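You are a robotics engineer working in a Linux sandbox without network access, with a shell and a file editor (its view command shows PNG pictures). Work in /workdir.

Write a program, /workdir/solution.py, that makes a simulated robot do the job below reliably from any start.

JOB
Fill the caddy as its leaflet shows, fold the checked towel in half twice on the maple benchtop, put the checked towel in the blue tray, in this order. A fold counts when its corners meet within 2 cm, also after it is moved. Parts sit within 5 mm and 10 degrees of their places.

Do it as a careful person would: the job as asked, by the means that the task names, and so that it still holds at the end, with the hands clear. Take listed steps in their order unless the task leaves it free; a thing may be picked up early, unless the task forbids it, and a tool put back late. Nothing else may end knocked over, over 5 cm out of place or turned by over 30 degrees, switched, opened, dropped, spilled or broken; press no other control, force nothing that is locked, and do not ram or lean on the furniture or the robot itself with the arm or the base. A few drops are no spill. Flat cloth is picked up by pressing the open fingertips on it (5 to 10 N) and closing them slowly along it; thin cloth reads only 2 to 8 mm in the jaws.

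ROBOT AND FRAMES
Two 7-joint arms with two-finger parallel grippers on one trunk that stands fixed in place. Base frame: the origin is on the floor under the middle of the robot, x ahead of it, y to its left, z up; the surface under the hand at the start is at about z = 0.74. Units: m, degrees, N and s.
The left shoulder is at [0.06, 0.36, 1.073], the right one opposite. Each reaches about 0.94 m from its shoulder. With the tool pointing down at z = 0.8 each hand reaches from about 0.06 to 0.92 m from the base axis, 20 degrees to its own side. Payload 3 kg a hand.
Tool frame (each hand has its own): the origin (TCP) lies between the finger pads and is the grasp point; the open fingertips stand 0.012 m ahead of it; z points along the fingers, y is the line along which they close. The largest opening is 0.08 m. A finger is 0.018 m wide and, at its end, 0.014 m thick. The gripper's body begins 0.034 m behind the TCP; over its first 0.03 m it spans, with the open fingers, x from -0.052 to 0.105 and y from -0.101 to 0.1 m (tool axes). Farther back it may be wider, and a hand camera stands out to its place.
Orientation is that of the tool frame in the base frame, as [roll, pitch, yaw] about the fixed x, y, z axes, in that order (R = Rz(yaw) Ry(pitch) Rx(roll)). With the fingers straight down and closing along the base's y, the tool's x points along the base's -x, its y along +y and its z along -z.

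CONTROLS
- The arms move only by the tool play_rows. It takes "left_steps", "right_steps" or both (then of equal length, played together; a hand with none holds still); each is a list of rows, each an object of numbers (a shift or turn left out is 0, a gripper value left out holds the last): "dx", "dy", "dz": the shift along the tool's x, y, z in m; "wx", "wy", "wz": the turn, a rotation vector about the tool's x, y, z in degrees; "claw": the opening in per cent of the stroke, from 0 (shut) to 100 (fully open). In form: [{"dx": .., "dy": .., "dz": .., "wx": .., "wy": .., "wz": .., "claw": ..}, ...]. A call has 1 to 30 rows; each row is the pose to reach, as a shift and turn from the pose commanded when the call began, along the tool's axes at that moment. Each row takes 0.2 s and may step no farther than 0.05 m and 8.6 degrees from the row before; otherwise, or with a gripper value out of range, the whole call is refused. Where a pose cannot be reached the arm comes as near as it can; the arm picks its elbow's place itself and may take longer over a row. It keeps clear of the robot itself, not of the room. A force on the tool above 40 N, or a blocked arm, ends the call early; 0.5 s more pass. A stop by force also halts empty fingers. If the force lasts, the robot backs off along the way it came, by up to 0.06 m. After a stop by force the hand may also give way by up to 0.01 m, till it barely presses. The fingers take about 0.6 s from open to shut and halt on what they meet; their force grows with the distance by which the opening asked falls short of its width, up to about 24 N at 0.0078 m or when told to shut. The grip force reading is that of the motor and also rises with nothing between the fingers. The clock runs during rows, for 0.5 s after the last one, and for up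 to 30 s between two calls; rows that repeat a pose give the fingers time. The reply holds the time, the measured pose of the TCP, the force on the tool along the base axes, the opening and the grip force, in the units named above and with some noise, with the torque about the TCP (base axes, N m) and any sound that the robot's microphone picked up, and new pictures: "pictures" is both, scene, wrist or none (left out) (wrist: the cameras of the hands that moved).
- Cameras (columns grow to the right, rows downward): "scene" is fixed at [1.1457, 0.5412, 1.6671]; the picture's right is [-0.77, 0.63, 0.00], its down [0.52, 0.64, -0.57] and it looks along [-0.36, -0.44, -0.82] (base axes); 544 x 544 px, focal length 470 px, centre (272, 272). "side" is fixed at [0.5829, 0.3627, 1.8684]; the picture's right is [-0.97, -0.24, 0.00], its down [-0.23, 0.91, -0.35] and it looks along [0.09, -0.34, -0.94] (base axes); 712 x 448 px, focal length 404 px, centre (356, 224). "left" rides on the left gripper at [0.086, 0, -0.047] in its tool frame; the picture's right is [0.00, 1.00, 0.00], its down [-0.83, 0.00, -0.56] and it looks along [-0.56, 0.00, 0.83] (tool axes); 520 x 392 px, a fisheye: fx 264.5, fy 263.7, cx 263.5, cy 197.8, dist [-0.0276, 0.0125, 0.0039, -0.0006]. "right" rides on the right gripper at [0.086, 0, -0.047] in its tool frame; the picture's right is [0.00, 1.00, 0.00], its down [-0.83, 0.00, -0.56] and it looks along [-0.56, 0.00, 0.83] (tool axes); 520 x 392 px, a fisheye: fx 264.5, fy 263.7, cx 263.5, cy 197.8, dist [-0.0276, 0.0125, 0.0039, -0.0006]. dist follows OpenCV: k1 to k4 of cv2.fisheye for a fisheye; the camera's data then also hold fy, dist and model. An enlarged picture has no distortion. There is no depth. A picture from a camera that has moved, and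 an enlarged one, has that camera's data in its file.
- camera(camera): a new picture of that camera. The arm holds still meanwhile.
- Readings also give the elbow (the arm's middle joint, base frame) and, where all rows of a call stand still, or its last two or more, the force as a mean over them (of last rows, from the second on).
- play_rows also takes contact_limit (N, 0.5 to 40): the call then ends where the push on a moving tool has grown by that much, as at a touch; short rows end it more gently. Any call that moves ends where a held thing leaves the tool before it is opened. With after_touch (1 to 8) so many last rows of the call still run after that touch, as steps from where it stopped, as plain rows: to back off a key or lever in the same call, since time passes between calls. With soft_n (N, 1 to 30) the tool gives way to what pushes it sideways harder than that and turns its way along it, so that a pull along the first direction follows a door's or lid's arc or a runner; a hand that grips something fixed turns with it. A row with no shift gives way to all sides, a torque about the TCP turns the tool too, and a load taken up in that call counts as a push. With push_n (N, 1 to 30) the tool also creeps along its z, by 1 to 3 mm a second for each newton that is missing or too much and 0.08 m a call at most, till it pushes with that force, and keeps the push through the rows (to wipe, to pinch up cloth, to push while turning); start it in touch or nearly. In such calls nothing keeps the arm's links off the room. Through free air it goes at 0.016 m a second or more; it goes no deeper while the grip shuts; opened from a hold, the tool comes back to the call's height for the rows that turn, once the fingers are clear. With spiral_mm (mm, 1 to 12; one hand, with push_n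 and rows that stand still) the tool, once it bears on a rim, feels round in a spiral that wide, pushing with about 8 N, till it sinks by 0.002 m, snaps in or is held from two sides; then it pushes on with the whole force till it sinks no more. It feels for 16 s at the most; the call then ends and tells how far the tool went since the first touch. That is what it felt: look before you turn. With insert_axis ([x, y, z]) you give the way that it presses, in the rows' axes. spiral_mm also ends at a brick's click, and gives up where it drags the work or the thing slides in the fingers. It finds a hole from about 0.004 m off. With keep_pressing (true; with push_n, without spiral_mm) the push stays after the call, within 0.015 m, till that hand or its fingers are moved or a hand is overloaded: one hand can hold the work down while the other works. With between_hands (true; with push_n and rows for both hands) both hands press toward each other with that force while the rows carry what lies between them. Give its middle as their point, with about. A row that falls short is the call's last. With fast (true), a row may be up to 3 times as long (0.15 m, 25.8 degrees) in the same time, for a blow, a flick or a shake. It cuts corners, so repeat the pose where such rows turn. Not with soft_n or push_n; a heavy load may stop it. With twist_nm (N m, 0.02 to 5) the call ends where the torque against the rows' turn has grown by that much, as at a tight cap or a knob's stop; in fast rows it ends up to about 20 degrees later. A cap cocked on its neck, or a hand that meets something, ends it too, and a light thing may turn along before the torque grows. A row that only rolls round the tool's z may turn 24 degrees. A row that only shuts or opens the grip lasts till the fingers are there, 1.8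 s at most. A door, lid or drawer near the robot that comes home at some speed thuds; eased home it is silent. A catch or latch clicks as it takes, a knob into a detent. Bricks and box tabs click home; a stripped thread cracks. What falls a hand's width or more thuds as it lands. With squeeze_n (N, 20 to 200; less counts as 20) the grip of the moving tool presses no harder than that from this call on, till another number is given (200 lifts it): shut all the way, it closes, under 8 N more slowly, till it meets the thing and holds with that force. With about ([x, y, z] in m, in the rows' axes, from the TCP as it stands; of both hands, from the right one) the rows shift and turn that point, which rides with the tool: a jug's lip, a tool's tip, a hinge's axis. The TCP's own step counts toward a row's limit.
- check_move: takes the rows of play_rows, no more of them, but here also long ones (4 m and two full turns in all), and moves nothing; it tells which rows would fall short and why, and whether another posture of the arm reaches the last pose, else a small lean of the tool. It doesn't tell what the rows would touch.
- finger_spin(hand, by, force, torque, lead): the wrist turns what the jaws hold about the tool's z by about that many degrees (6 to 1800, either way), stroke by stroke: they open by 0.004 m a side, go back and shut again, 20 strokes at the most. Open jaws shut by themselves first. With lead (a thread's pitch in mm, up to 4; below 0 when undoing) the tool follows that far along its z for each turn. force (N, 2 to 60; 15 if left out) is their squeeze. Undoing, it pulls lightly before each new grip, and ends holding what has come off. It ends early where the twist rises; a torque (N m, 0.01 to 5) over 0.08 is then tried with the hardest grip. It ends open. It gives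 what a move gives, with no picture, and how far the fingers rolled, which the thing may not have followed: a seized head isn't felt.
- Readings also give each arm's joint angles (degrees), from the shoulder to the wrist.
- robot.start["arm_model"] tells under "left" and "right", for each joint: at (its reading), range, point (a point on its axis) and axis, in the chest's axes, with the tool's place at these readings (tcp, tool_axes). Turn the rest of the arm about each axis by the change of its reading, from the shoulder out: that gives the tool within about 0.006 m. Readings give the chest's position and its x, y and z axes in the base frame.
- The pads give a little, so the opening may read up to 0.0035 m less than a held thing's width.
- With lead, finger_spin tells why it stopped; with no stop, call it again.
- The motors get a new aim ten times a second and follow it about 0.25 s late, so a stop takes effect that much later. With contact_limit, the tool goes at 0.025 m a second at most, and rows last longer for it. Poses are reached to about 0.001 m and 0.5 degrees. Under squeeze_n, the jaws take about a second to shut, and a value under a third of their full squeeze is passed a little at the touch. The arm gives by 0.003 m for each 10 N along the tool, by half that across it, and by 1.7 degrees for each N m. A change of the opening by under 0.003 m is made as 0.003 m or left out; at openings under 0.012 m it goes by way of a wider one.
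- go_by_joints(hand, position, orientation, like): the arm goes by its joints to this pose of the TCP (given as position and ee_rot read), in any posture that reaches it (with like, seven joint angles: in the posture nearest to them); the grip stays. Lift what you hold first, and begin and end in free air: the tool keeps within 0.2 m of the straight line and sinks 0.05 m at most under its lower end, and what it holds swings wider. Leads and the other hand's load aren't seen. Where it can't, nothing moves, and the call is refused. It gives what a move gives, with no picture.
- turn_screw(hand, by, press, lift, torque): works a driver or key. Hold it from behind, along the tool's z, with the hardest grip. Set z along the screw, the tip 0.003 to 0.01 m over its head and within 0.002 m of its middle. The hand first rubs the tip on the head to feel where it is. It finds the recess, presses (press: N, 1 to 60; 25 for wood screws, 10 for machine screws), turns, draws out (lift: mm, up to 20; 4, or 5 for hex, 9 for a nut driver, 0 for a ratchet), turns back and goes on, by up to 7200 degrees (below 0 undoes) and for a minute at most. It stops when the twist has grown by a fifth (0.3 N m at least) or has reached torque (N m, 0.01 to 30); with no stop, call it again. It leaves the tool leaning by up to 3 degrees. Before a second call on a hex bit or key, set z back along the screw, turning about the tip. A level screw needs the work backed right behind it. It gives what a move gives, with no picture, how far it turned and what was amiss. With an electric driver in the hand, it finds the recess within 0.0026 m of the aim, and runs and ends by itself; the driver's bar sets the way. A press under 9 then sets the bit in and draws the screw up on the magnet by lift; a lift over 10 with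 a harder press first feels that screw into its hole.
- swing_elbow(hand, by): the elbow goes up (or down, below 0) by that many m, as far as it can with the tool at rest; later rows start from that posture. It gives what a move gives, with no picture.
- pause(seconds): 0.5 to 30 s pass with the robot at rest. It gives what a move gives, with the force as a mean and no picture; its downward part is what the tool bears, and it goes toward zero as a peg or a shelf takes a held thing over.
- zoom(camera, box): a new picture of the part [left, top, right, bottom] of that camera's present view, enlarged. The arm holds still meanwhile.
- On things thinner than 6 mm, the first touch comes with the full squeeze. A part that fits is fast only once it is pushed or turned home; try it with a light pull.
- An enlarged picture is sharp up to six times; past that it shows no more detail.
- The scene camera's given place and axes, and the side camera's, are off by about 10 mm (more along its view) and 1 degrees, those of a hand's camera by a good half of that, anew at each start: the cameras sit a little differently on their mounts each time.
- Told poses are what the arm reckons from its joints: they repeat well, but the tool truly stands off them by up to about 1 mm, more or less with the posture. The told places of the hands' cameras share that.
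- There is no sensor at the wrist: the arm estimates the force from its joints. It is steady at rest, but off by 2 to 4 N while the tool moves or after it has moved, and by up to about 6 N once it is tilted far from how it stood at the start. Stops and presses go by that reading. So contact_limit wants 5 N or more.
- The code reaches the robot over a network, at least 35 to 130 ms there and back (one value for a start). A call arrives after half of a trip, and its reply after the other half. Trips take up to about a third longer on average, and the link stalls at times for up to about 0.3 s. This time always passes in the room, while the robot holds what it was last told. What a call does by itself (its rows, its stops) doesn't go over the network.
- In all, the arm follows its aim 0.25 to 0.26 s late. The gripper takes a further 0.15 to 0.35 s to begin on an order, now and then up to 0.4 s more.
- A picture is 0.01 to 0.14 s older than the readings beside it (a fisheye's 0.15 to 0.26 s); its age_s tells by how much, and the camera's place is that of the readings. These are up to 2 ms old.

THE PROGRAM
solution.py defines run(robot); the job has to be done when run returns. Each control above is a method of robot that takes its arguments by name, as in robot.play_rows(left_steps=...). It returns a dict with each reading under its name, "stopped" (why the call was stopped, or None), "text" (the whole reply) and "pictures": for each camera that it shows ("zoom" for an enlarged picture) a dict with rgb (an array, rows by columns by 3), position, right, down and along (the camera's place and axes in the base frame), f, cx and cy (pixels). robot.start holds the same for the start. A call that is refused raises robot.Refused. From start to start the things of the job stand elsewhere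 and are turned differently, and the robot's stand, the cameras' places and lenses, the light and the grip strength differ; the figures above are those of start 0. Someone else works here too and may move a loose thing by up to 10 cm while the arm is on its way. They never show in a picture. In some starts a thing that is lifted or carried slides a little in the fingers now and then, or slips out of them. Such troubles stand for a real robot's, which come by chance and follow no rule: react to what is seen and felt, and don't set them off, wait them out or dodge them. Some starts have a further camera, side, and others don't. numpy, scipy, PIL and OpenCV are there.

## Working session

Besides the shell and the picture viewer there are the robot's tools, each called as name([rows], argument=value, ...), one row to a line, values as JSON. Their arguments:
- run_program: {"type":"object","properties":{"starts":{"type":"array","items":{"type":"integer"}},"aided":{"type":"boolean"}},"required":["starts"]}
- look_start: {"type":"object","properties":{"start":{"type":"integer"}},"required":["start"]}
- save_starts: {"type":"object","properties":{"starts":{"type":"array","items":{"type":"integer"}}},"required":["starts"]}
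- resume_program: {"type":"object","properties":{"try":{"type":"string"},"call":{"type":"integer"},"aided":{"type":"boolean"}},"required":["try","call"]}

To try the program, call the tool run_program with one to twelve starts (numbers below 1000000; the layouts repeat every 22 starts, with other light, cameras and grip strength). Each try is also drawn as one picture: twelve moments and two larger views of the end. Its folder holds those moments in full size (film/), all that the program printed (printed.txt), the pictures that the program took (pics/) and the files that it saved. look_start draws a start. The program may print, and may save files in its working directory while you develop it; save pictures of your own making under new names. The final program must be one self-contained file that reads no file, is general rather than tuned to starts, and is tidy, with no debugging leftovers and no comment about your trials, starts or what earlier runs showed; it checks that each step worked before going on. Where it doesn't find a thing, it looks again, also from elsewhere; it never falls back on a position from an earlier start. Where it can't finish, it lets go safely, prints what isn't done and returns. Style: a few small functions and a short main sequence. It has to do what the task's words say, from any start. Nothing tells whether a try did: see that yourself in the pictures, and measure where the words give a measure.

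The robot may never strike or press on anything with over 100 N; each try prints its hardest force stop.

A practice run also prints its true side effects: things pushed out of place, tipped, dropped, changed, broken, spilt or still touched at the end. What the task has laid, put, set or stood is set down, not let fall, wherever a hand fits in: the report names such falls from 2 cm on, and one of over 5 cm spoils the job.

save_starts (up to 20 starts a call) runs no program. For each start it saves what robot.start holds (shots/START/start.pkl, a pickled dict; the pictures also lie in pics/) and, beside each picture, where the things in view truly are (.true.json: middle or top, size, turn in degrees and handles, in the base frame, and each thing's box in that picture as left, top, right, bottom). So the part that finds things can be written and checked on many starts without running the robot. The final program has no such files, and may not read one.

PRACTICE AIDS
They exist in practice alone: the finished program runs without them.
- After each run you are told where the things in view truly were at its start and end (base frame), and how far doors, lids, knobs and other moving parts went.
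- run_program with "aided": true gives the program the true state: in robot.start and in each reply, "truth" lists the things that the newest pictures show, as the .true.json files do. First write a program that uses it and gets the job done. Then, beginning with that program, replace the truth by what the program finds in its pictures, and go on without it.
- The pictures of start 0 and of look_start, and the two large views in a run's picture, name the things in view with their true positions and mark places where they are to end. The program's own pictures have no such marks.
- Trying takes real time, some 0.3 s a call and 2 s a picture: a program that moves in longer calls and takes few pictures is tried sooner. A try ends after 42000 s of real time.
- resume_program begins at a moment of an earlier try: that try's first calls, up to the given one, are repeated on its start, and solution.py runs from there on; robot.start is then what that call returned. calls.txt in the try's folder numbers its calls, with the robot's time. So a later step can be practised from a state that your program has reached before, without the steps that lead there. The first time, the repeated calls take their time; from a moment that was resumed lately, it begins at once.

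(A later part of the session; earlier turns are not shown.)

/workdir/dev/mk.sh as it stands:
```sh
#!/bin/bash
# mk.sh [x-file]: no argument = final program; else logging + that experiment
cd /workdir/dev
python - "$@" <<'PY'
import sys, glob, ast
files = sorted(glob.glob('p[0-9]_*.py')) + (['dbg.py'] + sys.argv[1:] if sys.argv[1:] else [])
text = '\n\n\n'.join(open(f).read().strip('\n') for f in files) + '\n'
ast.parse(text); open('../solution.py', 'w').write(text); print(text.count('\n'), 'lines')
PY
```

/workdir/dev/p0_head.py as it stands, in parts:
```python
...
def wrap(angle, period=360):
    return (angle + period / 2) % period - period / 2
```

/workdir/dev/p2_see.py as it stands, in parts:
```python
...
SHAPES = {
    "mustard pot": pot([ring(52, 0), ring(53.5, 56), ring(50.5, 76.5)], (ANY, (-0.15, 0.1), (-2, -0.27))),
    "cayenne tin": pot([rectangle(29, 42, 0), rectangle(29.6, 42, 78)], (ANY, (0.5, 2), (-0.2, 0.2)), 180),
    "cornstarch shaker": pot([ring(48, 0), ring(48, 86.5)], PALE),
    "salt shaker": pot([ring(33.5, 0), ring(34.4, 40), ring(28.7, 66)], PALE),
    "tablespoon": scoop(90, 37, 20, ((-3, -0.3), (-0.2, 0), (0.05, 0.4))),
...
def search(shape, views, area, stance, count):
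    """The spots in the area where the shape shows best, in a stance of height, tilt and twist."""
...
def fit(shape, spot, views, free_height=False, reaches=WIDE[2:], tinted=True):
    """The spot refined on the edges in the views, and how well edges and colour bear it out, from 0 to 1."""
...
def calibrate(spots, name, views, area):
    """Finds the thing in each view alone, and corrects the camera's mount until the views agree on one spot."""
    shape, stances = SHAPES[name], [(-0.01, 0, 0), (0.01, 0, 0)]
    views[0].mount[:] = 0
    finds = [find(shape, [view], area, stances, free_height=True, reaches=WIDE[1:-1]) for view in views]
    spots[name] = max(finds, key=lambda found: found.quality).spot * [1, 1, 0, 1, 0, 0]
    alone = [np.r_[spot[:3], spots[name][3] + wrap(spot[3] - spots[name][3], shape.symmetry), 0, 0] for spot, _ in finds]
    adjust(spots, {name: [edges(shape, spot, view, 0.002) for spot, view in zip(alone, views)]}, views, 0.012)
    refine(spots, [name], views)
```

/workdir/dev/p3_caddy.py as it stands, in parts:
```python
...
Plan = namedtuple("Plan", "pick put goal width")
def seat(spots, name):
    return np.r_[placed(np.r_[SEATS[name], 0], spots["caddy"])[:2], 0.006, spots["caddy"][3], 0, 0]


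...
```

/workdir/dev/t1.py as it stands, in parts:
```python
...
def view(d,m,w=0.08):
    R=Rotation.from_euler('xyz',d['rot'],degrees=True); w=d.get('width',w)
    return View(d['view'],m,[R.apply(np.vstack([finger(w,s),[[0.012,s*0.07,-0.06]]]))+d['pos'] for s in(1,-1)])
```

```bash
cd /workdir; cat dev/p3_caddy.py dev/p5_main.py dev/dbg.py dev/x6.py
```

```text
# Filling the caddy. A grip is a pose told from a spot's place and heading.

POTS = {"mustard pot": (-0.0896, 0.03), "cayenne tin": (-0.0255, 0.03), "cornstarch shaker": (0.0366, 0.03),
        "salt shaker": (0.1005, 0.03)}
SEATS = {**POTS, "tablespoon": (-0.0638, -0.04), "teaspoon": (0.0628, -0.04)}  # in the leaflet's order
SCOOP_GRIPS = {"tablespoon": (0.036, (-0.029, -0.0016, 0.025, 34, 14, -8)),  # by the bowl, leaning away from the pots
               "teaspoon": (0.012, (0.017, 0, 0.02, 0, 0, -10))}  # by the handle
PARTS_AREA = (0.5, 1.03, -0.7, 0.14)
CLEAR, ROUNDS = BENCH + 0.19, 14
Plan = namedtuple("Plan", "pick put goal width")


def seat(spots, name):
    return np.r_[placed(np.r_[SEATS[name], 0], spots["caddy"])[:2], 0.006, spots["caddy"][3], 0, 0]


def seated(spots, name):
    if name not in spots:
        return False
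    off = spots[name] - seat(spots, name)
    return np.hypot(*off[:2]) < 0.004 and off[2] < 0.0035 and abs(wrap(off[3], SHAPES[name].symmetry)) < 8 and not off[4]


def find_lying(shape, views, last):
    """A toppled pot. Its top is the end that lies away from where it stood, or the way it pointed if it lay before."""
    stances = [(np.ptp(shape.solid[:, twist // 90]) / 2, 90, twist) for twist in range(0, shape.symmetry, 90)]
    near = np.clip(np.repeat(last[:2], 2) + [-0.2, 0.2, -0.2, 0.2], [0.53, 0.7, -0.69, -0.5], [0.8, 0.97, 0, 0.2])
    spot, quality = find(shape._replace(colour=(ANY, *shape.colour[1:])), views, near, stances, reaches=WIDE)
    axis = turn(spot[3]) @ [shape.solid[:, 2].max(), 0]
    if axis @ (turn(last[3])[:, 0] if last[4] else spot[:2] + axis / 2 - last[:2]) < 0:
        spot = spot + np.r_[axis, 0, 180, 0, 0]
    return Find(spot, quality * (quality > 0.42))


def locate(spots, name, views, area=PARTS_AREA):
    """Brings the thing's spot up to date, and tells whether it was seen."""
    shape, free = SHAPES[name], name in SEATS
    finds = [fit(shape, spots[name], views, free and not spots[name][4])] if name in spots else []
    if not finds or finds[0].quality < 0.6:
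        finds.append(find(shape, views, area, [(0, 0, 0), (0.012, 0, 0)][:1 + free], free_height=free))
    if name in spots and name in POTS and max(found.quality for found in finds) < 0.6:
        finds.append(find_lying(shape, views, spots[name]))
    spot, quality = max(finds, key=lambda found: found.quality)
    if free and not spot[4]:
        on_caddy = room(placed(np.zeros(3), spot * [1, 1, 0, 1, 1, 1]) + [0, 0, 0.006], {"caddy": spots["caddy"]}) < 0
        spot[2] = max(spot[2], 0.006) * on_caddy
    if quality > 0.35:
        spots[name] = spot
    return quality > 0.35


def survey(arms, spots, y):
    """Looks from above, and gives the names of the things that were seen."""
    views = arms.overlook("right", y)
    afresh = "caddy" not in spots or not locate(spots, "caddy", views)
    if afresh:
        calibrate(spots, "caddy", views, PARTS_AREA)
    seen = [name for name in ("caddy", *SEATS) if locate(spots, name, views)]
    if afresh and seen:
        refine(spots, seen, views)
    return seen


def confirm(arms, name, spot):
    found = fit(SHAPES[name], spot, [arms.look("right")], tinted=False)
    expect(found.quality > 0.33 + 0.17 * (name != "caddy" and not spot[4]), f"the {name} is not where it should be")
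    return found.spot


def gripping(spot, grips):
    poses = np.array(grips, float)
    poses[..., :2] = poses[..., :2] @ turn(spot[3]).T
    poses[..., :4] += spot[:4] + [0, 0, BENCH, 0]
    poses[..., 3] = within_turn("right", poses[..., 3])
    return poses


def room(points, others):
    """How far the points are from the bench and the other things."""
    gap = points[..., 2] - BENCH + 0.01
    for name, spot in others.items():
        shape = SHAPES[name]
        local = (points - placed(np.zeros(3), spot)) @ Rotation.from_euler("ZYZ", spot[3:], degrees=True).as_matrix()
        for block in shape.lines[:2] if shape.symmetry == 360 else [shape.solid]:
            outside = np.maximum(block.min(0) * [1, 1, 0] - local, local - block.max(0))
            if shape.symmetry == 1:
                outside[..., 0] = np.hypot(local[..., 0], local[..., 1]) - block[:, 0].max()
            gap = np.minimum(gap, outside.max(-1))
    return gap


def ease(poses, opening, others):
    """The margin that each pose leaves to the other things and to the arm's limits."""
    points = gripper(opening) @ rotation(poses).as_matrix().transpose(0, 2, 1) + poses[:, None, :3]
    wrist = poses[:, 3] - np.degrees(np.arctan2(poses[:, 1] + 0.36, poses[:, 0] - 0.06))
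    margins = [room(points, others).min(1), 0.8 * spare_reach("right", poses) + 0.004, (150 - np.abs(wrist - 45)) / 300]
    return np.minimum(np.min(margins, 0), 0.012) - 4e-5 * np.abs(poses[:, 4:]).sum(1) - 5e-6 * np.abs(poses[:, 3])


def next_move(spots, name, others):
    """Where the part goes next, its width in the jaws, and sets of grips to take it and to leave it with."""
    shape, spot = SHAPES[name], spots[name]
    top = shape.solid[:, 2].max()
    if spot[4]:
        return rescue(shape, spot, others)
    if name in POTS:
        turns, width = [range(0, 360, 10)] if shape.symmetry == 1 else [[90], [270]], np.ptp(shape.solid[:, 0])
        grips = [[[0, 0, top - depth, yaw, lean, 0] for yaw in yaws]
                 for yaws, lean, depth in product(turns, range(-35, 36, 5), (0.017, 0.013, 0.009))]
    else:
        width, (x, y, z, yaw, pitch, roll) = SCOOP_GRIPS[name]
        grips = [[[x, y, z, yaw, pitch, roll]], [[x, y, z, yaw + 180, -pitch, -roll]]]
    return seat(spots, name), width, zip(grips, grips)


def rescue(shape, spot, others):
    """The move for a toppled pot: it is stood up where it lies or, without room for that, laid ready elsewhere."""
    top, width = shape.solid[:, 2].max(), np.ptp(shape.solid[:, int(spot[5] == 0)])
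    pick, put = [[top - 0.017, 0, 0.004, 0, -45, 0]], [[0, 0, top - 0.017, 0, 45, 0]]

    def upright(lying):
        return np.r_[lying[:2], 0, lying[3] + lying[5], 0, 0]

    def freedom(lying):
        poses = np.vstack([gripping(lying, pick), gripping(lying * [1, 1, 0, 1, 0, 0], put)])
        return min(ease(poses, width + 0.016, others).min(), room(placed(shape.solid, lying), others).min())

    if abs(wrap(spot[3] + 90, 180)) < 30 and freedom(spot) > 0.004:
        return upright(spot), width, [(pick, np.subtract(put, [0, 0, 0, spot[5], 0, 0]))]
    places = [np.r_[place, spot[2], heading, spot[4:]]
              for place, heading in product(field(0.62, 0.72, -0.5, -0.15, 0.03).reshape(-1, 2), (-90, 90))]
    goal = max(places, key=lambda place: freedom(place) - 0.01 * np.hypot(*(place - spot)[:2]))
    grips = [[[top / 2, 0, 0.004, yaw, lean, roll]] for yaw, lean, roll in product((0, 180), range(-25, 26, 5), (-15, 0, 15))]
    return goal, width, zip(grips, grips)


def plan_move(spots, name):
    others = {key: spot for key, spot in spots.items() if key != name}
    goal, width, choices = next_move(spots, name, others)
    best = -np.inf
    for picks, puts in choices:
        start, end = gripping(spots[name], picks), gripping(goal, puts)
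        taking, leaving = ease(start, width + 0.016, others)[:, None], ease(end, width + 0.008, others)
        merit = np.minimum(taking, leaving) + 0.1 * (taking + leaving) - 1e-5 * np.abs(start[:, 3:4] - end[:, 3])
        merit -= 0.4 * picks[0][2]
        if merit.max() > best:
            pick, put = np.unravel_index(merit.argmax(), merit.shape)
            best, plan, margin = merit.max(), Plan(picks[pick], puts[put], goal, width), min(taking[pick, 0], leaving[put])
    expect(margin > -0.015, f"the hand cannot get at the {name}")
    return plan


def holds_part(arms, width):
    return abs(arms.width("right") - width + 0.002) < 0.006


def pick_up(arms, spots, name, plan):
    hover = at_height(gripping(spots[name], plan.pick), CLEAR)
    halfway = (arms.pose("right") + hover) / 2 * [1, 1, 1, 1, 0, 0]
    arms.move({"right": [halfway, hover]}, opening=plan.width + 0.016, hold=2)
    spots[name] = confirm(arms, name, spots[name])
    pose = gripping(spots[name], plan.pick)
    arms.move({"right": [raised(pose, 0.04)]}, step=0.02, hold=2)
    expect(np.hypot(*(confirm(arms, name, spots[name]) - spots[name])[:2]) < 0.005, f"the {name} has moved")
    expect(lower(arms, pose, 8) < 0.004, f"something is in the way to the {name}")
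    arms.grip(["right"], 0)
    expect(holds_part(arms, plan.width), f"the fingers missed the {name}")
    return pose


def lower(arms, pose, force=6):
    """Goes gently down to the pose, and tells how far above it the hand came to rest."""
    arms.move({"right": [pose]}, step=0.005, contact_limit=force)
    return arms.pose("right")[2] - pose[2]


def carry(arms, pose, width, lift):
    here = arms.pose("right")
    level = max(pose[2] + lift, here[2])
    arms.move({"right": [at_height(here, level)]}, step=0.015)
    arms.move({"right": [at_height(pose, level)]}, step=0.025)
    arms.move({"right": [raised(pose, 0.035)]}, step=0.012, hold=2)
    expect(holds_part(arms, width), "the part has slipped out")


def insert(arms, pose, slack):
    """Lowers the held part into its pocket, feeling for it if the part stops more than the slack too high."""
    if all(lower(arms, raised(pose, -0.005), force) > slack + 0.005 for force in (6, 15)):
        down = rotation(pose).inv().apply([0, 0, -1]).tolist()
        arms.call("play_rows", right_steps=[{}] * 5, push_n=9, spiral_mm=4, insert_axis=down)
        expect(arms.pose("right")[2] < pose[2] + slack, "the part does not go into its pocket")


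def let_go(arms, width):
    arms.grip(["right"], width + 0.008)
    arms.move({"right": [at_height(arms.pose("right"), CLEAR)]}, step=0.02, hold=2)


def move_part(arms, spots, name):
    """Takes the part to its pocket; a toppled one is first laid ready and stood up, one move at a time."""
    plan, into_caddy = plan_move(spots, name), not spots[name][4]
    lift = 0.105 if name in POTS and np.hypot(*(plan.goal - spots[name])[:2]) > 0.01 else 0.035
    taken, goal = pick_up(arms, spots, name, plan), plan.goal
    try:
        carry(arms, gripping(goal, plan.put), plan.width, lift)
        if into_caddy:
            spots["caddy"] = confirm(arms, "caddy", spots["caddy"])
            goal = seat(spots, name)
            arms.move({"right": [raised(gripping(goal, plan.put), 0.032)]}, hold=1)
            insert(arms, gripping(goal, plan.put), 0.01 if name in POTS else 0.004)
        else:
            lower(arms, raised(gripping(goal, plan.put), -0.012))
    except Mishap:
        spots[name] = spots[name] + (arms.pose("right") - taken) * [1, 1, 0, 1, 0, 0]
        arms.grip(["right"], 0)
        if holds_part(arms, plan.width):
            carry(arms, taken, plan.width, lift)
            lower(arms, raised(taken, -0.005))
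        raise
    spots[name] = goal
    let_go(arms, plan.width)
    spots[name] = confirm(arms, name, goal)


def fill_caddy(arms, spots):
    for attempt in range(ROUNDS):
        seen = survey(arms, spots, (-0.28, -0.28, -0.2, -0.4)[attempt % 4])
        loose = [name for name in SEATS if name not in seen or not seated(spots, name)]
        if not loose:
            return arms.park("right")
        try:
            for name in loose:
                expect("caddy" in seen and name in seen, f"the caddy or the {name} was not seen")
                move_part(arms, spots, name)
                if not seated(spots, name):
                    break
        except Mishap as mishap:
            print(f"Looking again: {mishap}.")
            let_go(arms, arms.width("right"))
    raise Mishap("not in the caddy: " + ", ".join(loose))




def stand_down(arms):
    """Lays on the bench any cloth that the hands still hold, and takes them away."""
    holding = [hand for hand in SIDE if CLOTH < arms.width(hand) < 0.0115]
    for hand in SIDE:
        arms.move({hand: [at_height(arms.pose(hand), max(arms.pose(hand)[2], BENCH + 0.12))]})
        if hand not in holding:
            arms.park(hand)
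    if holding:
        ways = {hand: [facing(hand, 0.7, arms.pose(hand)[1], height, 0) for height in (0.2, 0.04)] for hand in holding}
        arms.move(ways)
        arms.grip(holding, 0.04)
        stand_down(arms)


def run(robot):
    arms, spots = Arms(robot), {}
    undone = ["fill the caddy", "fold the towel twice", "put the towel in the tray"]
    try:
        for hand in SIDE:
            arms.park(hand)
        fill_caddy(arms, spots)
        undone.pop(0)
        find_tray(arms, spots)
        lane = free_lane(arms, spots)
        spread(arms, lane)
        under = fold_forward(arms, lane)
        corner = fold_sideways(arms, lane, under)
        undone.pop(0)
        take_stack(arms, lane, corner[1] - STACK_INSET)
        lay_in_tray(arms, lane, spots)
        arms.park("left")
    except Mishap as mishap:
        print(f"Stopped: {mishap}. Not done: {', '.join(undone)}.")
        try:
            stand_down(arms)
        except Mishap:
            arms.grip(SIDE, 0.04)
# ---------------- development logging ----------------
import pickle, time, functools
np.set_printoptions(precision=3, suppress=True, linewidth=200)
LOG, TRUTH, T0 = [], {}, time.time()
NAMES={'mustard pot':'wholegrain mustard pot','cayenne tin':'cayenne tin','cornstarch shaker':'cornstarch shaker','salt shaker':'small salt shaker','tablespoon':'tablespoon scoop','teaspoon':'teaspoon scoop','caddy':'seasoning caddy','tray':'blue tray'}
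NOTE = open('note.txt', 'w')
def note(*a):
    print(*a, file=NOTE, flush=True)
_call = Arms.call
def _logged(self, control, **k):
    import sys
    r = _call(self, control, **k)
    self.n = getattr(self, 'n', 0) + 1
    global ARMS; ARMS = self
    tr = r.get('truth') or []
    for t in (tr['things'] if isinstance(tr, dict) else tr): TRUTH[t['name']] = t
    who = []; f = sys._getframe(1)
    while f and len(who) < 6:
        if f.f_code.co_name not in ('wrapped', 'move', 'look', 'see_towel', 'front_corner', '<listcomp>', '<dictcomp>', '<genexpr>'): who.append(f.f_code.co_name)
        f = f.f_back
    if control == 'camera':
        h = k['camera']
        LOG.append(dict(n=self.n, tag=who[0], who=who, cam=h, view=r['pictures'][h], truth=dict(TRUTH), pos=self.reading[h+'_position'], rot=self.reading[h+'_ee_rot'], width=self.width(h), mount=self.mounts[h], reading={a: b for a, b in self.reading.items() if a not in ('pictures', 'truth', 'text')}))
        note(self.n, 'look', len(LOG) - 1, h, [w for w in who if w != 'lay_tail'][:2])
        if who[0] in ('fold_sideways', 'lay_in_tray'): note('   seen', len(LOG) - 1, corners_now())
    elif r.get('stopped') or 'spiral_mm' in k or 'push_n' in k:
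        note(self.n, r['t'], who[:2], (r.get('stopped') or '')[:110], r['text'][:400] if 'spiral_mm' in k else '')
    elif control == 'play_rows' and ('short' in r['text'] or 'reach' in r['text']): note(self.n, who[:2], 'TEXT', r['text'][:500])
    return r
Arms.call = _logged
_grip = Arms.grip
def _lg(self, hands, opening):
    _grip(self, hands, opening)
    if self.n > 100 or TOWEL_ONLY: note('   grip', opening, [self.width(h) for h in hands])
Arms.grip = _lg; TOWEL_ONLY = False
def trace(name, show):
    inner = globals()[name]
    def wrapped(*a, **k):
        try: r = inner(*a, **k)
        except Mishap as m:
            note('   !!', name, m); raise
        note('  ', name, *show(r, *a)); return r
    globals()[name] = wrapped
def versus(name, s):
    t = TRUTH.get(NAMES[name])
    if not t or s is None: return ''
    c = placed(np.array([0, 0, t['size'][2] / 2]), s)
    return 'err', ((c - t['centre']) * 1000).round(1).tolist(), round(wrap(s[3] - t['yaw'], SHAPES[name].symmetry), 1), t['tilt']
_fit = fit
def fit(*a, **k):
    global LASTQ
    r = _fit(*a, **k); LASTQ = round(r.quality, 2); return r
trace('locate', lambda r, spots, name, views, *a: (name, r, spots.get(name), round(_fit(SHAPES[name], spots[name], views).quality, 2) if name in spots else '', *versus(name, spots.get(name))))
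trace('confirm', lambda r, arms, name, spot: (name, LASTQ, ((r - spot)[:4] * [1000, 1000, 1000, 1]).round(1), *versus(name, r)))
trace('plan_move', lambda r, spots, name: (name, gripping(spots[name], r.pick), gripping(r.goal, r.put)))
trace('lower', lambda r, arms, *a: (round(r * 1000, 1), arms.width('right')))
class Png:
    def __init__(s, rgb): s.b = cv2.imencode('.png', np.ascontiguousarray(rgb, dtype=np.uint8))[1]
    def __reduce__(s): return eval, ("__import__('cv2').imdecode(b, 1)", {'b': s.b})
def logged_run(job):
    def run(robot):
        try: job(robot)
        finally:
            pickle.dump([{**d, 'view': {**d['view'], 'rgb': Png(d['view']['rgb'])}} for d in LOG], open('data.pkl', 'wb')); print('real', round(time.time() - T0), 'sim', ARMS.reading['t'])
    return run
def corners_now():
    t = TRUTH.get('checked towel')
    if not t: return ''
    c = np.array(t['own_corners']); flat = c.copy()
    over = (c[:, 0] < 0.53) & (c[:, 2] < 0.741)
    flat[over, 0] = 0.53 - np.hypot(0.53 - c[over, 0], 0.741 - c[over, 2]); flat[over, 2] = 0.741
    return np.round(flat * 1000).astype(int).tolist()
def spread_now():
    c = np.array(TRUTH['checked towel']['own_corners']); d = lambda i, j: int(round(1000 * np.linalg.norm(c[i] - c[j])))
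    return 'pairs', [d(0, 1), d(3, 2), d(0, 3), d(1, 2), d(0, 2), d(1, 3)], 'top', TRUTH['checked towel']['top_z']
if 'front_corner' in globals():
    trace('front_corner', lambda r, *a: ((r * 1000).round(1), corners_now()))
    trace('outermost', lambda r, *a: ((r * 1000).round(1), corners_now()))
    trace('free_lane', lambda r, *a: (np.array(r),))
    trace('pinch', lambda r, arms, hand, pose, *a: (r, pose, arms.width(hand), arms.pose(hand)[2]))
    def snap(arms):
        r = arms.call('zoom', camera='scene', box=[110, 120, 470, 480])
        LOG.append(dict(n=arms.n, tag='snap', cam='scene', view={'rgb': cv2.resize(r['pictures']['zoom']['rgb'], (520, 392), interpolation=cv2.INTER_AREA)}))
        return len(LOG) - 1, corners_now()
    trace('draw', lambda r, arms, *a: (arms.reading['t'], arms.width('left'), arms.width('right'), *(snap(arms) if SNAP else ())))
SNAP = False
for _n in ('spread', 'fold_forward', 'fold_sideways', 'take_stack', 'lay_in_tray'):
    trace(_n, lambda r, arms, *a: (snap(arms)[0], 'call', arms.n, arms.reading['t'], *spread_now(), corners_now()) if TRUTH else ('call', arms.n))
trace('fill_caddy', lambda r, arms, spots: ('call', arms.n, arms.reading['t'], spots['caddy'], arms.mounts['right'].round(5).tolist()))
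trace('find_tray', lambda r, arms, spots: ('call', arms.n, spots['tray'], LASTQ, arms.mounts['left'].round(5).tolist()))
run = logged_run(run)
```

```bash
cd /workdir; cat dev/p4_towel.py; cat dev/sum2.sh; ls runs | tail -30
```

```text
# The towel. Before each fold its near hem hangs a little over the bench's edge, so that the jaws can take its faces.

CHECK, HALF_WIDTH, DIAGONAL = 0.0392, 0.157, 30
MARGINS = {"free": 0.035, "other": 0.023}  # from each short hem to the first red stripe
OUT_OF_SQUARE = (-0.005, 0.005)  # the offset of the open corners at which the corners of the crease meet as well
OVERHANG, JAWS_OUT, INSET, STACK_INSET = 0.021, 0.015, 0.016, 0.025
CLOTH, LOOSE = 0.0007, 0.012  # the least width of jaws that hold cloth, and one at which it slides between them
TRAY_AREA, TOWEL_VIEW = (0.5, 1.05, 0.1, 0.7), [0.62, 0.08, 1.02, 0, -8, 0]
ELBOW_OUT = [-40, 60, 58, 140, -145, 65, 35]
Lane = namedtuple("Lane", "edge middle")


def find_tray(arms, spots):
    for y in (0.39, 0.3, 0.48):
        views = arms.overlook("left", y)
        calibrate(spots, "tray", views, TRAY_AREA)
        if fit(SHAPES["tray"], spots["tray"], views).quality > 0.5:
            return arms.park("left")
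    raise Mishap("the tray was not seen")


def free_lane(arms, spots):
    """The bench's front edge, and the middle of a lane between the caddy and the tray that both hands reach across."""
    arms.move({"right": [TOWEL_VIEW]}, hold=2)
    grid = field(0.45, 0.65, -0.2, 0.3, 0.001)
    wood = (np.abs(arms.look("right").chart(grid, 0)[..., 2]) < 0.09).mean(1)
    right, left = (placed(np.vstack(SHAPES[name].lines), spots[name])[:, 1] for name in ("caddy", "tray"))
    middle = max((right.max() + left.min()) / 2, min(left.min() - HALF_WIDTH - 0.025, 0.055))
    return Lane(grid[np.argmax(wood > wood.max() / 2), 0, 0], np.clip(middle, 0.01, 0.07))


def see_towel(arms, hand, lane, height):
    """The points of the bench that the towel covers, and the redness of each. The hand rises until it sees them."""
    grid = field(lane.edge + 0.005, 1.05, -0.3, 0.65, 0.001)
    for _ in range(3):
        redness, blueness = np.moveaxis(arms.look(hand).chart(grid, height), -1, 0)[1:]
        checks = (redness > 0.3) & (np.abs(blueness - 0.2) < 0.15)
        if checks.sum() > 150:
            alike = np.abs(blueness - np.median(blueness[checks]) - 0.015) < 0.09
            cloth = cv2.morphologyEx(alike.astype(np.uint8), cv2.MORPH_OPEN, np.ones((5, 5)))
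            patches = cv2.connectedComponents(cloth * cv2.dilate(cloth * (redness > 0.05), np.ones((75, 75))))[1]
            chosen = patches == np.bincount(patches[checks], cloth[checks]).argmax()
            return grid[chosen], redness[chosen]
        arms.move({hand: [raised(arms.pose(hand), 0.03)]}, hold=2)
    raise Mishap("the towel was not seen")


def outermost(points, direction):
    return points[np.argmax(points @ turn(direction)[:, 0])]


def front_corner(arms, hand, lane, hem, overhang=OVERHANG, height=0.002):
    """Where a drooping corner would lie if it were flat, told by a stripe that is followed from the towel's middle."""
    points, redness = see_towel(arms, hand, lane, height)
    near = points[:, 0] < lane.edge + 0.005 + 2 * CHECK
    x, out, redness = points[near, 0], SIDE[hand] * points[near, 1], redness[near]
    rows = np.unique(x)
    expect(len(rows) > 70, "the towel does not reach the bench's edge")
    border = np.polyfit(rows, [out[x == row].max() - 0.003 for row in rows], 1)
    waves, end = (redness - redness.mean()) * np.exp(2j * np.pi * x / CHECK), lane.edge - overhang
    for inset in np.arange(3, -0.5, -0.5):
        strip = np.abs((np.polyval(border, x) - out) / CHECK - inset - 0.5) < 0.5
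        if strip.sum() > 2000:
            end += wrap(np.angle(waves[strip].sum()) * CHECK / (2 * np.pi) - MARGINS[hem] - end, CHECK)
    return np.array([end, SIDE[hand] * np.polyval(border, end)])


def bearing(vector):
    return np.degrees(np.arctan2(vector[1], vector[0]))


def pinching(hand, place, yaw, roll=0):
    """The most upright pose in which the hand reaches that place on the bench."""
    poses = np.array([[*place, BENCH + 0.013, yaw, pitch, roll] for pitch in sorted(range(-40, 41, 2), key=abs)])
    return poses[np.argmax(np.minimum(spare_reach(hand, poses), 0.003))]


def facing(hand, x, y, height, tilt, skew=0, heading=0):
    """A pose for holding a hem: camera outward, fingers a little splayed, tilted about a line that may be skewed."""
    yaw = heading - SIDE[hand] * (90 + skew)
    turned = rotation([0, 0, 0, yaw, 0, -SIDE[hand] * tilt]) * Rotation.from_euler("y", 9 + skew, degrees=True)
    return np.r_[x, y, BENCH + height, wrap(turned.as_euler("ZYX", degrees=True) - [180 + yaw, 0, 180]) + [yaw, 0, 0]]


def level(x, y, height, spin=0):
    """A pose of the right hand with its fingers pointing ahead."""
    return np.array([x, y, BENCH + height, 90, spin, 90])


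def draw(arms, routes, step=0.02, hold=0):
    """Moves hands that hold the towel."""
    arms.move(routes, step=step, hold=hold)
    expect(all(arms.width(hand) > CLOTH for hand in routes), "the towel has slipped out")


def glide(arms, poses, **options):
    """Moves jaws that lie loosely round the cloth. It may come off a pad then."""
    try:
        arms.move({hand: [pose] for hand, pose in poses.items()}, **options)
    except Slip:
        glide(arms, poses, **options)


def draw_hem(arms, origins, stations, **options):
    """Moves both hands through stations of forward shift, height and tilt."""
    draw(arms, {hand: [facing(hand, x + ahead, y, height, tilt) for ahead, height, tilt in stations]
                for hand, (x, y) in origins.items()}, **options)


def pinch(arms, hand, pose, opening, slide):
    """Presses the open fingertips on the cloth and shuts them slowly along it. Tells whether they hold it."""
    arms.move({hand: [raised(pose, 0.012)]}, step=0.03, opening=opening)
    arms.move({hand: [raised(pose, -0.008)]}, step=0.004, contact_limit=5)
    shares = np.clip(np.arange(-2, 14) / 10, 0, 1).tolist()
    rows = [{"claw": claw(opening * (1 - shut)), "dy": -slide * shut} for shut in shares]
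    arms.call("play_rows", push_n=7, **{hand + "_steps": rows})
    glide(arms, {hand: raised(arms.pose(hand), 0.006)}, opening=0, hold=2)
    return arms.width(hand) > CLOTH


def pinch_corner(arms, hand, lane, viewpoint, direction, grip, opening, slide=0, height=0.002):
    """Pinches the corner that points in the direction, at the pose which grip gives for it and the towel's points."""
    for _ in range(4):
        arms.move({hand: [at_height(arms.pose(hand), viewpoint[2]), viewpoint]}, opening=opening, hold=2)
        points = see_towel(arms, hand, lane, height)[0]
        rough = outermost(points, direction)
        arms.move({hand: [raised(grip(rough, points), 0.08)]}, hold=2)
        corner = outermost(see_towel(arms, hand, lane, height)[0], direction)
        if np.linalg.norm(corner - rough) < 0.015 and pinch(arms, hand, grip(corner, points), opening, slide):
            return corner
    raise Mishap("the towel could not be pinched")


def drag(arms, lane, origins, lengths, hem, overhang):
    """Drags the towel on by the hands' lengths. Gives its tail's corners, and by how much each overhangs too far."""
    draw_hem(arms, {hand: np.add(origins[hand], [length, 0]) for hand, length in zip(SIDE, lengths)},
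             [(-0.057, 0.11, 10), (0, 0.075, 20), (0, 0.075, 20), (-0.067, 0.13, 10), (-0.142, 0.16, 0)], hold=2)
    tail = {hand: front_corner(arms, hand, lane, hem, overhang) for hand in SIDE}
    return tail, np.array([lane.edge - OVERHANG - tail[hand][0] for hand in SIDE])


def lay_tail(arms, lane, origins, hem):
    """Hangs the towel before the bench and drags it on until its tail overhangs just enough. Gives those corners."""
    first = np.array([0.307, 0.309])
    for gain in (1, 0.8, 0.6, 0.6):
        draw_hem(arms, origins, [(-0.04, 0.39, 0), (-0.04, 0.19, 0), (0.09, 0.16, 0)], step=0.03)
        tail, excess = drag(arms, lane, origins, first, hem, OVERHANG + 0.005)
        lengths, first = first, first + 0.6 * np.minimum(excess, 0.008)
        for _ in range(4):
            if excess.min() > -0.009 and excess.max() > 0.002:
                lengths = lengths + gain * (excess - 0.3 * excess[::-1]) - 0.002
                tail, excess = drag(arms, lane, origins, lengths, hem, OVERHANG)
        flat = tail["left"][1] - tail["right"][1] > 2 * HALF_WIDTH - 0.012
        if flat and excess.min() > -0.009 and excess.max() < 0.006:
            return tail
    raise Mishap("the towel does not lie straight")


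def spread(arms, lane):
    """Lifts the towel by its side edges, close to its free hem, and drags it flat over the bench's edge."""
    from_side, from_hem, opening = 0.013, 0.052, 0.05

    def near_grip(corner, points):
        heading = bearing(outermost(points, 72) - corner)
        return pinching("right", corner + turn(heading) @ [from_side, -from_hem], heading)

    def far_grip(corner, points):
        heading = bearing(corner - arms.pose("right")[:2]) - 7
        return pinching("left", corner + turn(heading) @ [-from_side, -from_hem], heading - 180)

    pinch_corner(arms, "right", lane, TOWEL_VIEW, 135, near_grip, opening)
    aside = [lane.edge + 0.068, 0.147, BENCH + 0.04, 3, 8, -30]
    draw(arms, {"right": [raised(arms.pose("right"), 0.015), aside]}, step=0.015)
    pinch_corner(arms, "left", lane, [0.8, 0.24, 0.98, -160, -20, 0], 65, far_grip, opening)
    half = HALF_WIDTH - from_side - 0.004
    swing = [(0.155, 0.11, 0.16, -60), (0.13, 0.07, 0.31, -30), (0.07, lane.middle, 0.4, 0)]
    draw(arms, {hand: [raised(arms.pose(hand), 0.035)] + [
        [*turn(angle) @ [0, side * half] + [lane.edge + ahead, y], BENCH + height, angle - 90 * side, 0, 0]
        for ahead, y, height, angle in swing] for hand, side in SIDE.items()})
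    origin = lane.edge - from_hem - opening / 2 + 0.016
    lay_tail(arms, lane, {hand: [origin, lane.middle + side * half] for hand, side in SIDE.items()}, "other")
    places = {hand: arms.pose(hand)[:2] for hand in SIDE}
    draw_hem(arms, places, [(0.075, 0.13, 10), (0.13, 0.075, 20), (0.14, 0.04, 20)])
    arms.grip(SIDE, 0.04)
    arms.move({hand: [raised(arms.pose(hand), 0.06)] for hand in SIDE}, step=0.012)
    arms.move({hand: [facing(hand, lane.edge + 0.07, places[hand][1], 0.18, 0)] for hand in SIDE})


def see_corner(arms, hand, lane, y, hem, height=0.002):
    arms.swing(hand, facing(hand, lane.edge - 0.05, y, 0.11, 50), ELBOW_OUT)
    return front_corner(arms, hand, lane, hem, height=height)


def enclose_hem(arms, lane, places, stroke=0):
    """Brings loose jaws to the faces of the overhanging hem. A stroke out toward the corners uncurls their tips."""
    def go(ahead, out, height, tilt, **options):
        glide(arms, {hand: facing(hand, lane.edge - JAWS_OUT + ahead, y + SIDE[hand] * out, height, tilt)
                     for hand, y in places.items()}, **options)

    go(-0.045, -stroke, 0.008, 82, opening=0.075)
    go(0, -stroke, 0.002, 86, step=0.01)
    arms.grip(places, LOOSE)
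    go(0, stroke / 4, 0.005, 82, step=0.008)
    go(0, 0, 0.003, 80, step=0.008)


def fold_forward(arms, lane):
    """The first fold: the near corners are lifted, and come down on the far ones. Gives the lower layer's corners."""
    held = {hand: see_corner(arms, hand, lane, lane.middle + side * 0.14, "other") for hand, side in SIDE.items()}
    leads = {hand: lane.edge - JAWS_OUT - held[hand][0] for hand in SIDE}
    expect(min(leads.values()) > -0.005, "the towel does not hang far enough over the edge")
    places = {hand: held[hand][1] - side * INSET for hand, side in SIDE.items()}
    enclose_hem(arms, lane, places, 0.03)
    arms.grip(SIDE, 0)
    origins = {hand: [lane.edge - leads[hand], places[hand]] for hand in SIDE}
    draw_hem(arms, origins, [(0, 0.06, 60), (0.02, 0.21, 20)], step=0.03)
    tail = lay_tail(arms, lane, origins, "free")
    shift = np.mean([tail[hand][1] - held[hand][1] for hand in SIDE]) + 0.006
    goals = {hand: [tail[hand][0] + leads[hand] + 0.007 - 0.0035 * SIDE[hand], places[hand] + shift] for hand in SIDE}
    draw_hem(arms, goals, [(0.105, 0.15, 25), (0.045, 0.1, 50)], step=0.015)
    draw_hem(arms, goals, [(0.012, 0.055, 65), (0, 0.025, 72)], step=0.009)
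    arms.grip(SIDE, LOOSE)
    glide(arms, {hand: arms.pose(hand) + [-0.04, 0, 0.005, 0, 0, 0] for hand in SIDE}, step=0.008)
    return tail


def turn_over(start, end):
    """A hand's way over a fold. It ends with a low pull that draws the upper layer taut."""
    share = np.linspace(0, 1, 25)[1:]
    landing = end - [0, 0.022, 0, 0, 0, 0]
    radius = (landing[1] - start[1]) / 2
    way = start + np.outer(share, landing - start)
    way[:, 1] = start[1] + radius * (1 - np.cos(np.pi * share))
    way[:, 2] += 0.9 * radius * np.sin(np.pi * share)
    return [*way, *np.linspace(landing, end, 5)[1:]]


def fold_sideways(arms, lane, under):
    """The second fold: the right corners are turned over onto the left ones, while the left hand leads the crease."""
    def crease_grip(corner, points):
        return raised(pinching("left", corner + [-0.012, 0.002], -180, 5), 0.003)

    upper = {hand: see_corner(arms, hand, lane, under[hand][1] - SIDE[hand] * INSET, "other", 0.005) for hand in SIDE}
    expect(all(np.linalg.norm(upper[hand] - under[hand]) < 0.018 for hand in SIDE), "the first fold is askew")
    left, right = ((upper[hand] + under[hand]) / 2 for hand in SIDE)
    goal = left + OUT_OF_SQUARE
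    start = level(lane.edge - JAWS_OUT, right[1] + INSET, 0.004)
    end = level(start[0] + goal[0] - right[0], goal[1] - INSET, 0.024, -180)
    arms.move({"right": [start + [-0.045, 0, 0.006, 0, 0, 0]]}, opening=0.06)
    arms.move({"right": [start]}, step=0.01)
    arms.grip(["right"], 0)
    viewpoint = [lane.edge + 0.14, start[1] + 0.05, 0.93, -180, 0, 0]
    middle = pinch_corner(arms, "left", lane, viewpoint, -45, crease_grip, 0.04, 0.02, 0.008)[1] + HALF_WIDTH
    crease = arms.pose("left")
    across = np.array([crease[0] + end[0] - start[0], 2 * middle - crease[1], BENCH + 0.033, -180, 0, -10])
    draw(arms, {"right": turn_over(raised(start, 0.004), end), "left": turn_over(crease, across)}, step=0.04)
    leave_fold(arms, lane, across, end)
    top = see_corner(arms, "left", lane, left[1] - STACK_INSET, "free", 0.009)
    expect(np.linalg.norm(top - goal) < 0.022, "the second fold is askew")
    return top


def leave_fold(arms, lane, left, right):
    """Slips the hands, which are at these poses, off the second fold."""
    arms.grip(["left"], 0.04)
    arms.move({"left": [left + [0, 0.01, 0.004, 0, 0, 20], left + [0, 0.055, 0.008, 0, 0, 20],
                        [lane.edge + 0.09, right[1] + 0.04, 0.92, -180, 0, 0]]}, step=0.015)
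    arms.grip(["right"], LOOSE)
    glide(arms, {"right": right - [0.04, 0, 0, 0, 0, 0]}, step=0.008)
    arms.move({"right": [level(lane.edge - 0.07, 0.1, 0.11, -150), level(0.48, -0.25, 0.21)]})
    arms.park("right")


def take_stack(arms, lane, y):
    """Lifts all four layers by their corner, along their diagonal, so that they hang flat.

    The corner is first bent up in loose jaws, as it will be when it is let go, so that the layers end flush."""
    lift = [facing("left", *turn(-DIAGONAL) @ [ahead, 0] + [lane.edge, y], height, tilt, DIAGONAL)
            for ahead, height, tilt in ((0.02, 0.07, 25), (0.08, 0.17, 20), (0.15, 0.28, 10))]
    for thickness in (0.0038, 0.0038, 0.002):
        enclose_hem(arms, lane, {"left": y})
        glide(arms, {"left": facing("left", lane.edge - 0.012, y + 0.002, 0.011, 55, DIAGONAL)})
        glide(arms, {"left": facing("left", lane.edge - 0.007, y + 0.001, 0.018, 30, DIAGONAL)})
        arms.grip(["left"], 0)
        if arms.width("left") > thickness:
            return draw(arms, {"left": lift})
        arms.grip(["left"], 0.02)
        glide(arms, {"left": facing("left", lane.edge - 0.05, y, 0.03, 55)}, step=0.015)
    raise Mishap("the folded towel could not be gripped")


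def over_tray(tray, ahead, height, tilt, skew=DIAGONAL):
    """A pose over the diagonal that the towel will have in the tray, told from the place of its held corner."""
    heading = wrap(tray[3], 180)
    place = turn(-DIAGONAL) @ [ahead, 0] + [-0.072, HALF_WIDTH / 2 - STACK_INSET]
    return facing("left", *tray[:2] + turn(heading) @ place, height, tilt, skew, heading)


def tray_stays(arms, spots):
    """Looks at the tray again, and tells whether it is where it was."""
    before = spots["tray"]
    return locate(spots, "tray", [arms.look("left")], TRAY_AREA) and np.hypot(*(spots["tray"] - before)[:2]) < 0.015


def lay_in_tray(arms, lane, spots):
    """Lays the hanging towel down in the tray, its lowest corner first."""
    stations = [(0.165, 0.25, 35), (0.165, 0.2, 35), (0.1, 0.14, 25), (0.035, 0.07, 25, 15), (0, 0.028, 25, 0)]
    for attempt in range(5):
        draw(arms, {"left": [over_tray(spots["tray"], 0.11, 0.27 + 0.015 * attempt, 22)]}, step=0.03, hold=3)
        if tray_stays(arms, spots):
            way = [over_tray(spots["tray"], *station) for station in stations]
            draw(arms, {"left": way[:-1]}, step=0.013, hold=1)
            if tray_stays(arms, spots):
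                break
            draw(arms, {"left": way[::-1][2:]})
    else:
        raise Mishap("the tray was not seen")
    draw(arms, {"left": way[-1:]}, step=0.013)
    arms.grip(["left"], 0.03)
    away = [over_tray(spots["tray"], *station) for station in ((-0.02, 0.06, 25, 0), (0.03, 0.24, 5, 0))]
    arms.move({"left": away}, step=0.012, hold=2)
    cloth = (see_towel(arms, "left", lane, 0.012)[0] - spots["tray"][:2]) @ turn(spots["tray"][3])
    expect((np.abs(cloth) < [0.137, 0.117]).all(1).mean() > 0.95, "the towel does not lie within the tray")
#!/bin/bash
cd /workdir; for d in runs/$1_*; do echo "== $(basename $d) $(cat $d/printed.txt | tr '\n' ' ' | cut -c1-400)"; awk '/^   lower/{printf "%s ",$2} END{print ""}' $d/note.txt; grep -E '!!|False|spiral|left the tool' $d/note.txt | cut -c1-160; echo "tail looks: $(grep -c 'look.*left.*drag' $d/note.txt)"; grep -E "^   (fold_forward|fold_sideways|lay_in_tray) " $d/note.txt | sed 's/pairs//' | cut -c4-170; done
080_start1105
080_start1106
080_start1107
080_start1108
080_start1109
080_start1110
081_start1101
081_start1105
081_start1108
081_start1110
082_start1101
082_start1105
082_start1110
083_start1100
083_start1101
083_start1103
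083_start1105
083_start1108
083_start1110
084_start1111
084_start1112
084_start1113
084_start1114
084_start1115
084_start1116
084_start1117
084_start1118
084_start1119
084_start1120
084_start1121
```

```bash
cd /workdir/dev; awk 'length>120 {print FILENAME":"FNR": "length": "$0}' p[0-9]_*.py; df -h /workdir | tail -1; du -sh /workdir/runs
```

```text
p2_see.py:159: 121:     """Points of the shape's lines and outline, their normals in the picture, the edges seen by them, and their count."""
p2_see.py:205: 124:     return max((fit(shape, spot, views, **options) for stance in stances for spot in search(shape, views, area, stance, 3)),
p2_see.py:234: 121:     alone = [np.r_[spot[:3], spots[name][3] + wrap(spot[3] - spots[name][3], shape.symmetry), 0, 0] for spot, _ in finds]
p3_caddy.py:21: 121:     return np.hypot(*off[:2]) < 0.004 and off[2] < 0.0035 and abs(wrap(off[3], SHAPES[name].symmetry)) < 8 and not off[4]
p3_caddy.py:133: 126:     grips = [[[top / 2, 0, 0.004, yaw, lean, roll]] for yaw, lean, roll in product((0, 180), range(-25, 26, 5), (-15, 0, 15))]
p3_caddy.py:148: 123:             best, plan, margin = merit.max(), Plan(picks[pick], puts[put], goal, width), min(taking[pick, 0], leaving[put])
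/dev/vda        252G  3.8G   78G   5% /
2.2G	/workdir/runs
```

```bash
cd /workdir/dev; cat x14.py; cat res.py; cat x5.py
```

```text
_insert, _move_part, TRIED = insert, move_part, []
def move_part(arms, spots, name):
    global insert
    k = int(round(abs(arms.robot.start['left_position'][0]) * 1e4 + abs(arms.robot.start['right_position'][1]) * 1e4))
    bias = turn(45 * (k + len(TRIED) * 3)) @ [0.0042, 0] * (name not in POTS and name not in TRIED)
    def insert(arms, pose, slack):
        TRIED.append(name)
        pose = pose + np.r_[bias, 0, 0, 0, 0]
        arms.move({'right': [raised(pose, 0.03)]}, hold=1)
        try: _insert(arms, pose, slack)
        finally: note('   INSERT', name, bias * 1000, 'end', (arms.pose('right') - pose)[:3] * 1000)
    try: _move_part(arms, spots, name)
    finally:
        t, c = TRUTH[NAMES[name]], TRUTH[NAMES['caddy']]
        s = seat({'caddy': np.r_[c['centre'][:2], 0, c['yaw'], 0, 0]}, name)
        note('   RESULT', name, (np.array(t['centre'][:2]) - s[:2]) * 1000, t['centre'][2], wrap(t['yaw'] - c['yaw']), t['tilt'], 'caddy', c['centre'], 'seated', seated(spots, name))
def run(robot):
    arms, spots = Arms(robot), {}
    for hand in SIDE: arms.park(hand)
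    try: fill_caddy(arms, spots)
    except Mishap as m: print('FAILED', m)
# res.py RUN:STAGE ... [x-file]: harness that goes on from a stage (0 spread, 1 fold 1, 2 fold 2, 3 tray) of logged runs; from t=0 it fills the caddy only
import sys,re,subprocess
cases={}
def vecs(l): return [[float(x) for x in v.replace(',',' ').split()] for v in re.findall(r'\[([^\[\]]*)\]',l)]
for a in [a for a in sys.argv[1:] if ':' in a]:
    run,stage=a.split(':'); stage=int(stage); L=open(f'/workdir/runs/{run}/note.txt').read().split('\n')
    def at(key): return next((i for i,l in enumerate(L) if l.strip().startswith(key)),None)
    caddy,right=vecs(L[at('fill_caddy call')]); tray,left=vecs(L[at('find_tray call')]); lane=vecs(L[at('free_lane')])[0]
    def fronts(key,n): return [[x/1000 for x in vecs(l)[0]] for l in L[:at(key)] if l.strip().startswith('front_corner')][-n:] if at(key) else [None]*n
    call=int(L[at('free_lane')-1].split()[0]) if stage==0 else int(re.search(r'call (\d+)',L[at(['','spread ','fold_forward ','fold_sideways '][stage])])[1])
    t=float(open(f'/workdir/runs/{run}/calls.txt').read().split('\n')[call-1].split()[1])
    cases[t]=(stage,left,right,tray,lane,fronts('fold_forward',2),fronts('fold_sideways',1)[0]); print(run,'call',call,t)
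open('/workdir/dev/xr.py','w').write(f'''
CASES = {cases}
def run(robot):
    global TOWEL_ONLY
    arms = Arms(robot)
    try:
        if robot.start['t'] < 1:
            for hand in SIDE: arms.park(hand)
            return fill_caddy(arms, {{}})
        TOWEL_ONLY = True
        stage, left, right, tray, lane, u, corner = CASES[min(CASES, key=lambda t: abs(t - robot.start['t']))]
        arms.mounts = dict(left=np.array(left), right=np.array(right))
        lane, under, corner = Lane(*lane), dict(left=np.array(u[0]), right=np.array(u[1])), np.array(corner)
        if stage <= 0: spread(arms, lane)
        if stage <= 1: under = fold_forward(arms, lane)
        if stage <= 2: corner = fold_sideways(arms, lane, under)
        take_stack(arms, lane, corner[1] - STACK_INSET)
        lay_in_tray(arms, lane, dict(tray=np.array(tray)))
    except Mishap as m: print('FAILED', m)
''')
subprocess.run(['/workdir/dev/mk.sh','xr.py',*[a for a in sys.argv[1:] if ':' not in a],'x6.py'])
ROUNDS = 6
SEED = {0.377: {'salt shaker': [0.681, -0.201, 0, 0, 0, 0]}, 0.391: {'cornstarch shaker': [0.708, -0.437, 0.024, -90, 90, 0]}}
_locate = locate
@logged_run
def run(robot):
    global locate
    arms = Arms(robot); arms.call('zoom', camera='scene', box=[0, 0, 544, 544])
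    y = TRUTH['linen tray']['top'][1]; seed = SEED[min(SEED, key=lambda k: abs(k - y))]
    def locate(spots, name, views):
        if name in seed and name not in spots: spots[name] = np.array(seed[name], float)
        return _locate(spots, name, views)
    arms.move({'right': [at_height(arms.pose('right'), 0.98)]}, opening=0.08)
    try: fill_caddy(arms, {})
    except Mishap as m: print('FAILED', m)
```

```bash
cd /workdir/dev; python - <<'E'
import re
def sub(f, a, b):
    s=open(f).read(); assert s.count(a)==1,(f,a); open(f,'w').write(s.replace(a,b))
sub('p2_see.py','"""Points of the shape\'s lines and outline, their normals in the picture, the edges seen by them, and their count."""',
 '"""Points on the shape\'s lines, their normals in the picture, the edges seen by them, and the count in view."""')
sub('p2_see.py','''    return max((fit(shape, spot, views, **options) for stance in stances for spot in search(shape, views, area, stance, 3)),
               key=lambda found: found.quality)
''','''    guesses = [spot for stance in stances for spot in search(shape, views, area, stance, 3)]
    return max((fit(shape, spot, views, **options) for spot in guesses), key=lambda found: found.quality)
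''')
sub('p2_see.py','''    spots[name] = max(finds, key=lambda found: found.quality).spot * [1, 1, 0, 1, 0, 0]
    alone = [np.r_[spot[:3], spots[name][3] + wrap(spot[3] - spots[name][3], shape.symmetry), 0, 0] for spot, _ in finds]
''','''    spots[name] = best = max(finds, key=lambda found: found.quality).spot * [1, 1, 0, 1, 0, 0]
    alone = [np.r_[spot[:3], best[3] + wrap(spot[3] - best[3], shape.symmetry), 0, 0] for spot, _ in finds]
''')
sub('p3_caddy.py','''    if name not in spots:
        return False
    off = spots[name] - seat(spots, name)
    return np.hypot(*off[:2]) < 0.004 and off[2] < 0.0035 and abs(wrap(off[3], SHAPES[name].symmetry)) < 8 and not off[4]
''','''    if name not in spots or spots[name][4]:
        return False
    off = spots[name] - seat(spots, name)
    return np.hypot(*off[:2]) < 0.004 and off[2] < 0.0035 and abs(wrap(off[3], SHAPES[name].symmetry)) < 8
''')
sub('p3_caddy.py','''    grips = [[[top / 2, 0, 0.004, yaw, lean, roll]] for yaw, lean, roll in product((0, 180), range(-25, 26, 5), (-15, 0, 15))]
''','''    grips = [[[top / 2, 0, 0.004, *angles]] for angles in product((0, 180), range(-25, 26, 5), (-15, 0, 15))]
''')
sub('p3_caddy.py','''            best, plan, margin = merit.max(), Plan(picks[pick], puts[put], goal, width), min(taking[pick, 0], leaving[put])
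''','''            best, margin = merit.max(), min(taking[pick, 0], leaving[put])
            plan = Plan(picks[pick], puts[put], goal, width)
''')
sub('p5_main.py','    except Mishap as mishap:\n        print(f"Stopped','    except (Mishap, ValueError) as mishap:\n        print(f"Stopped')
E
awk 'length>120' p[0-9]_*.py; ./mk.sh x6.py
```

```text
1101 lines
```

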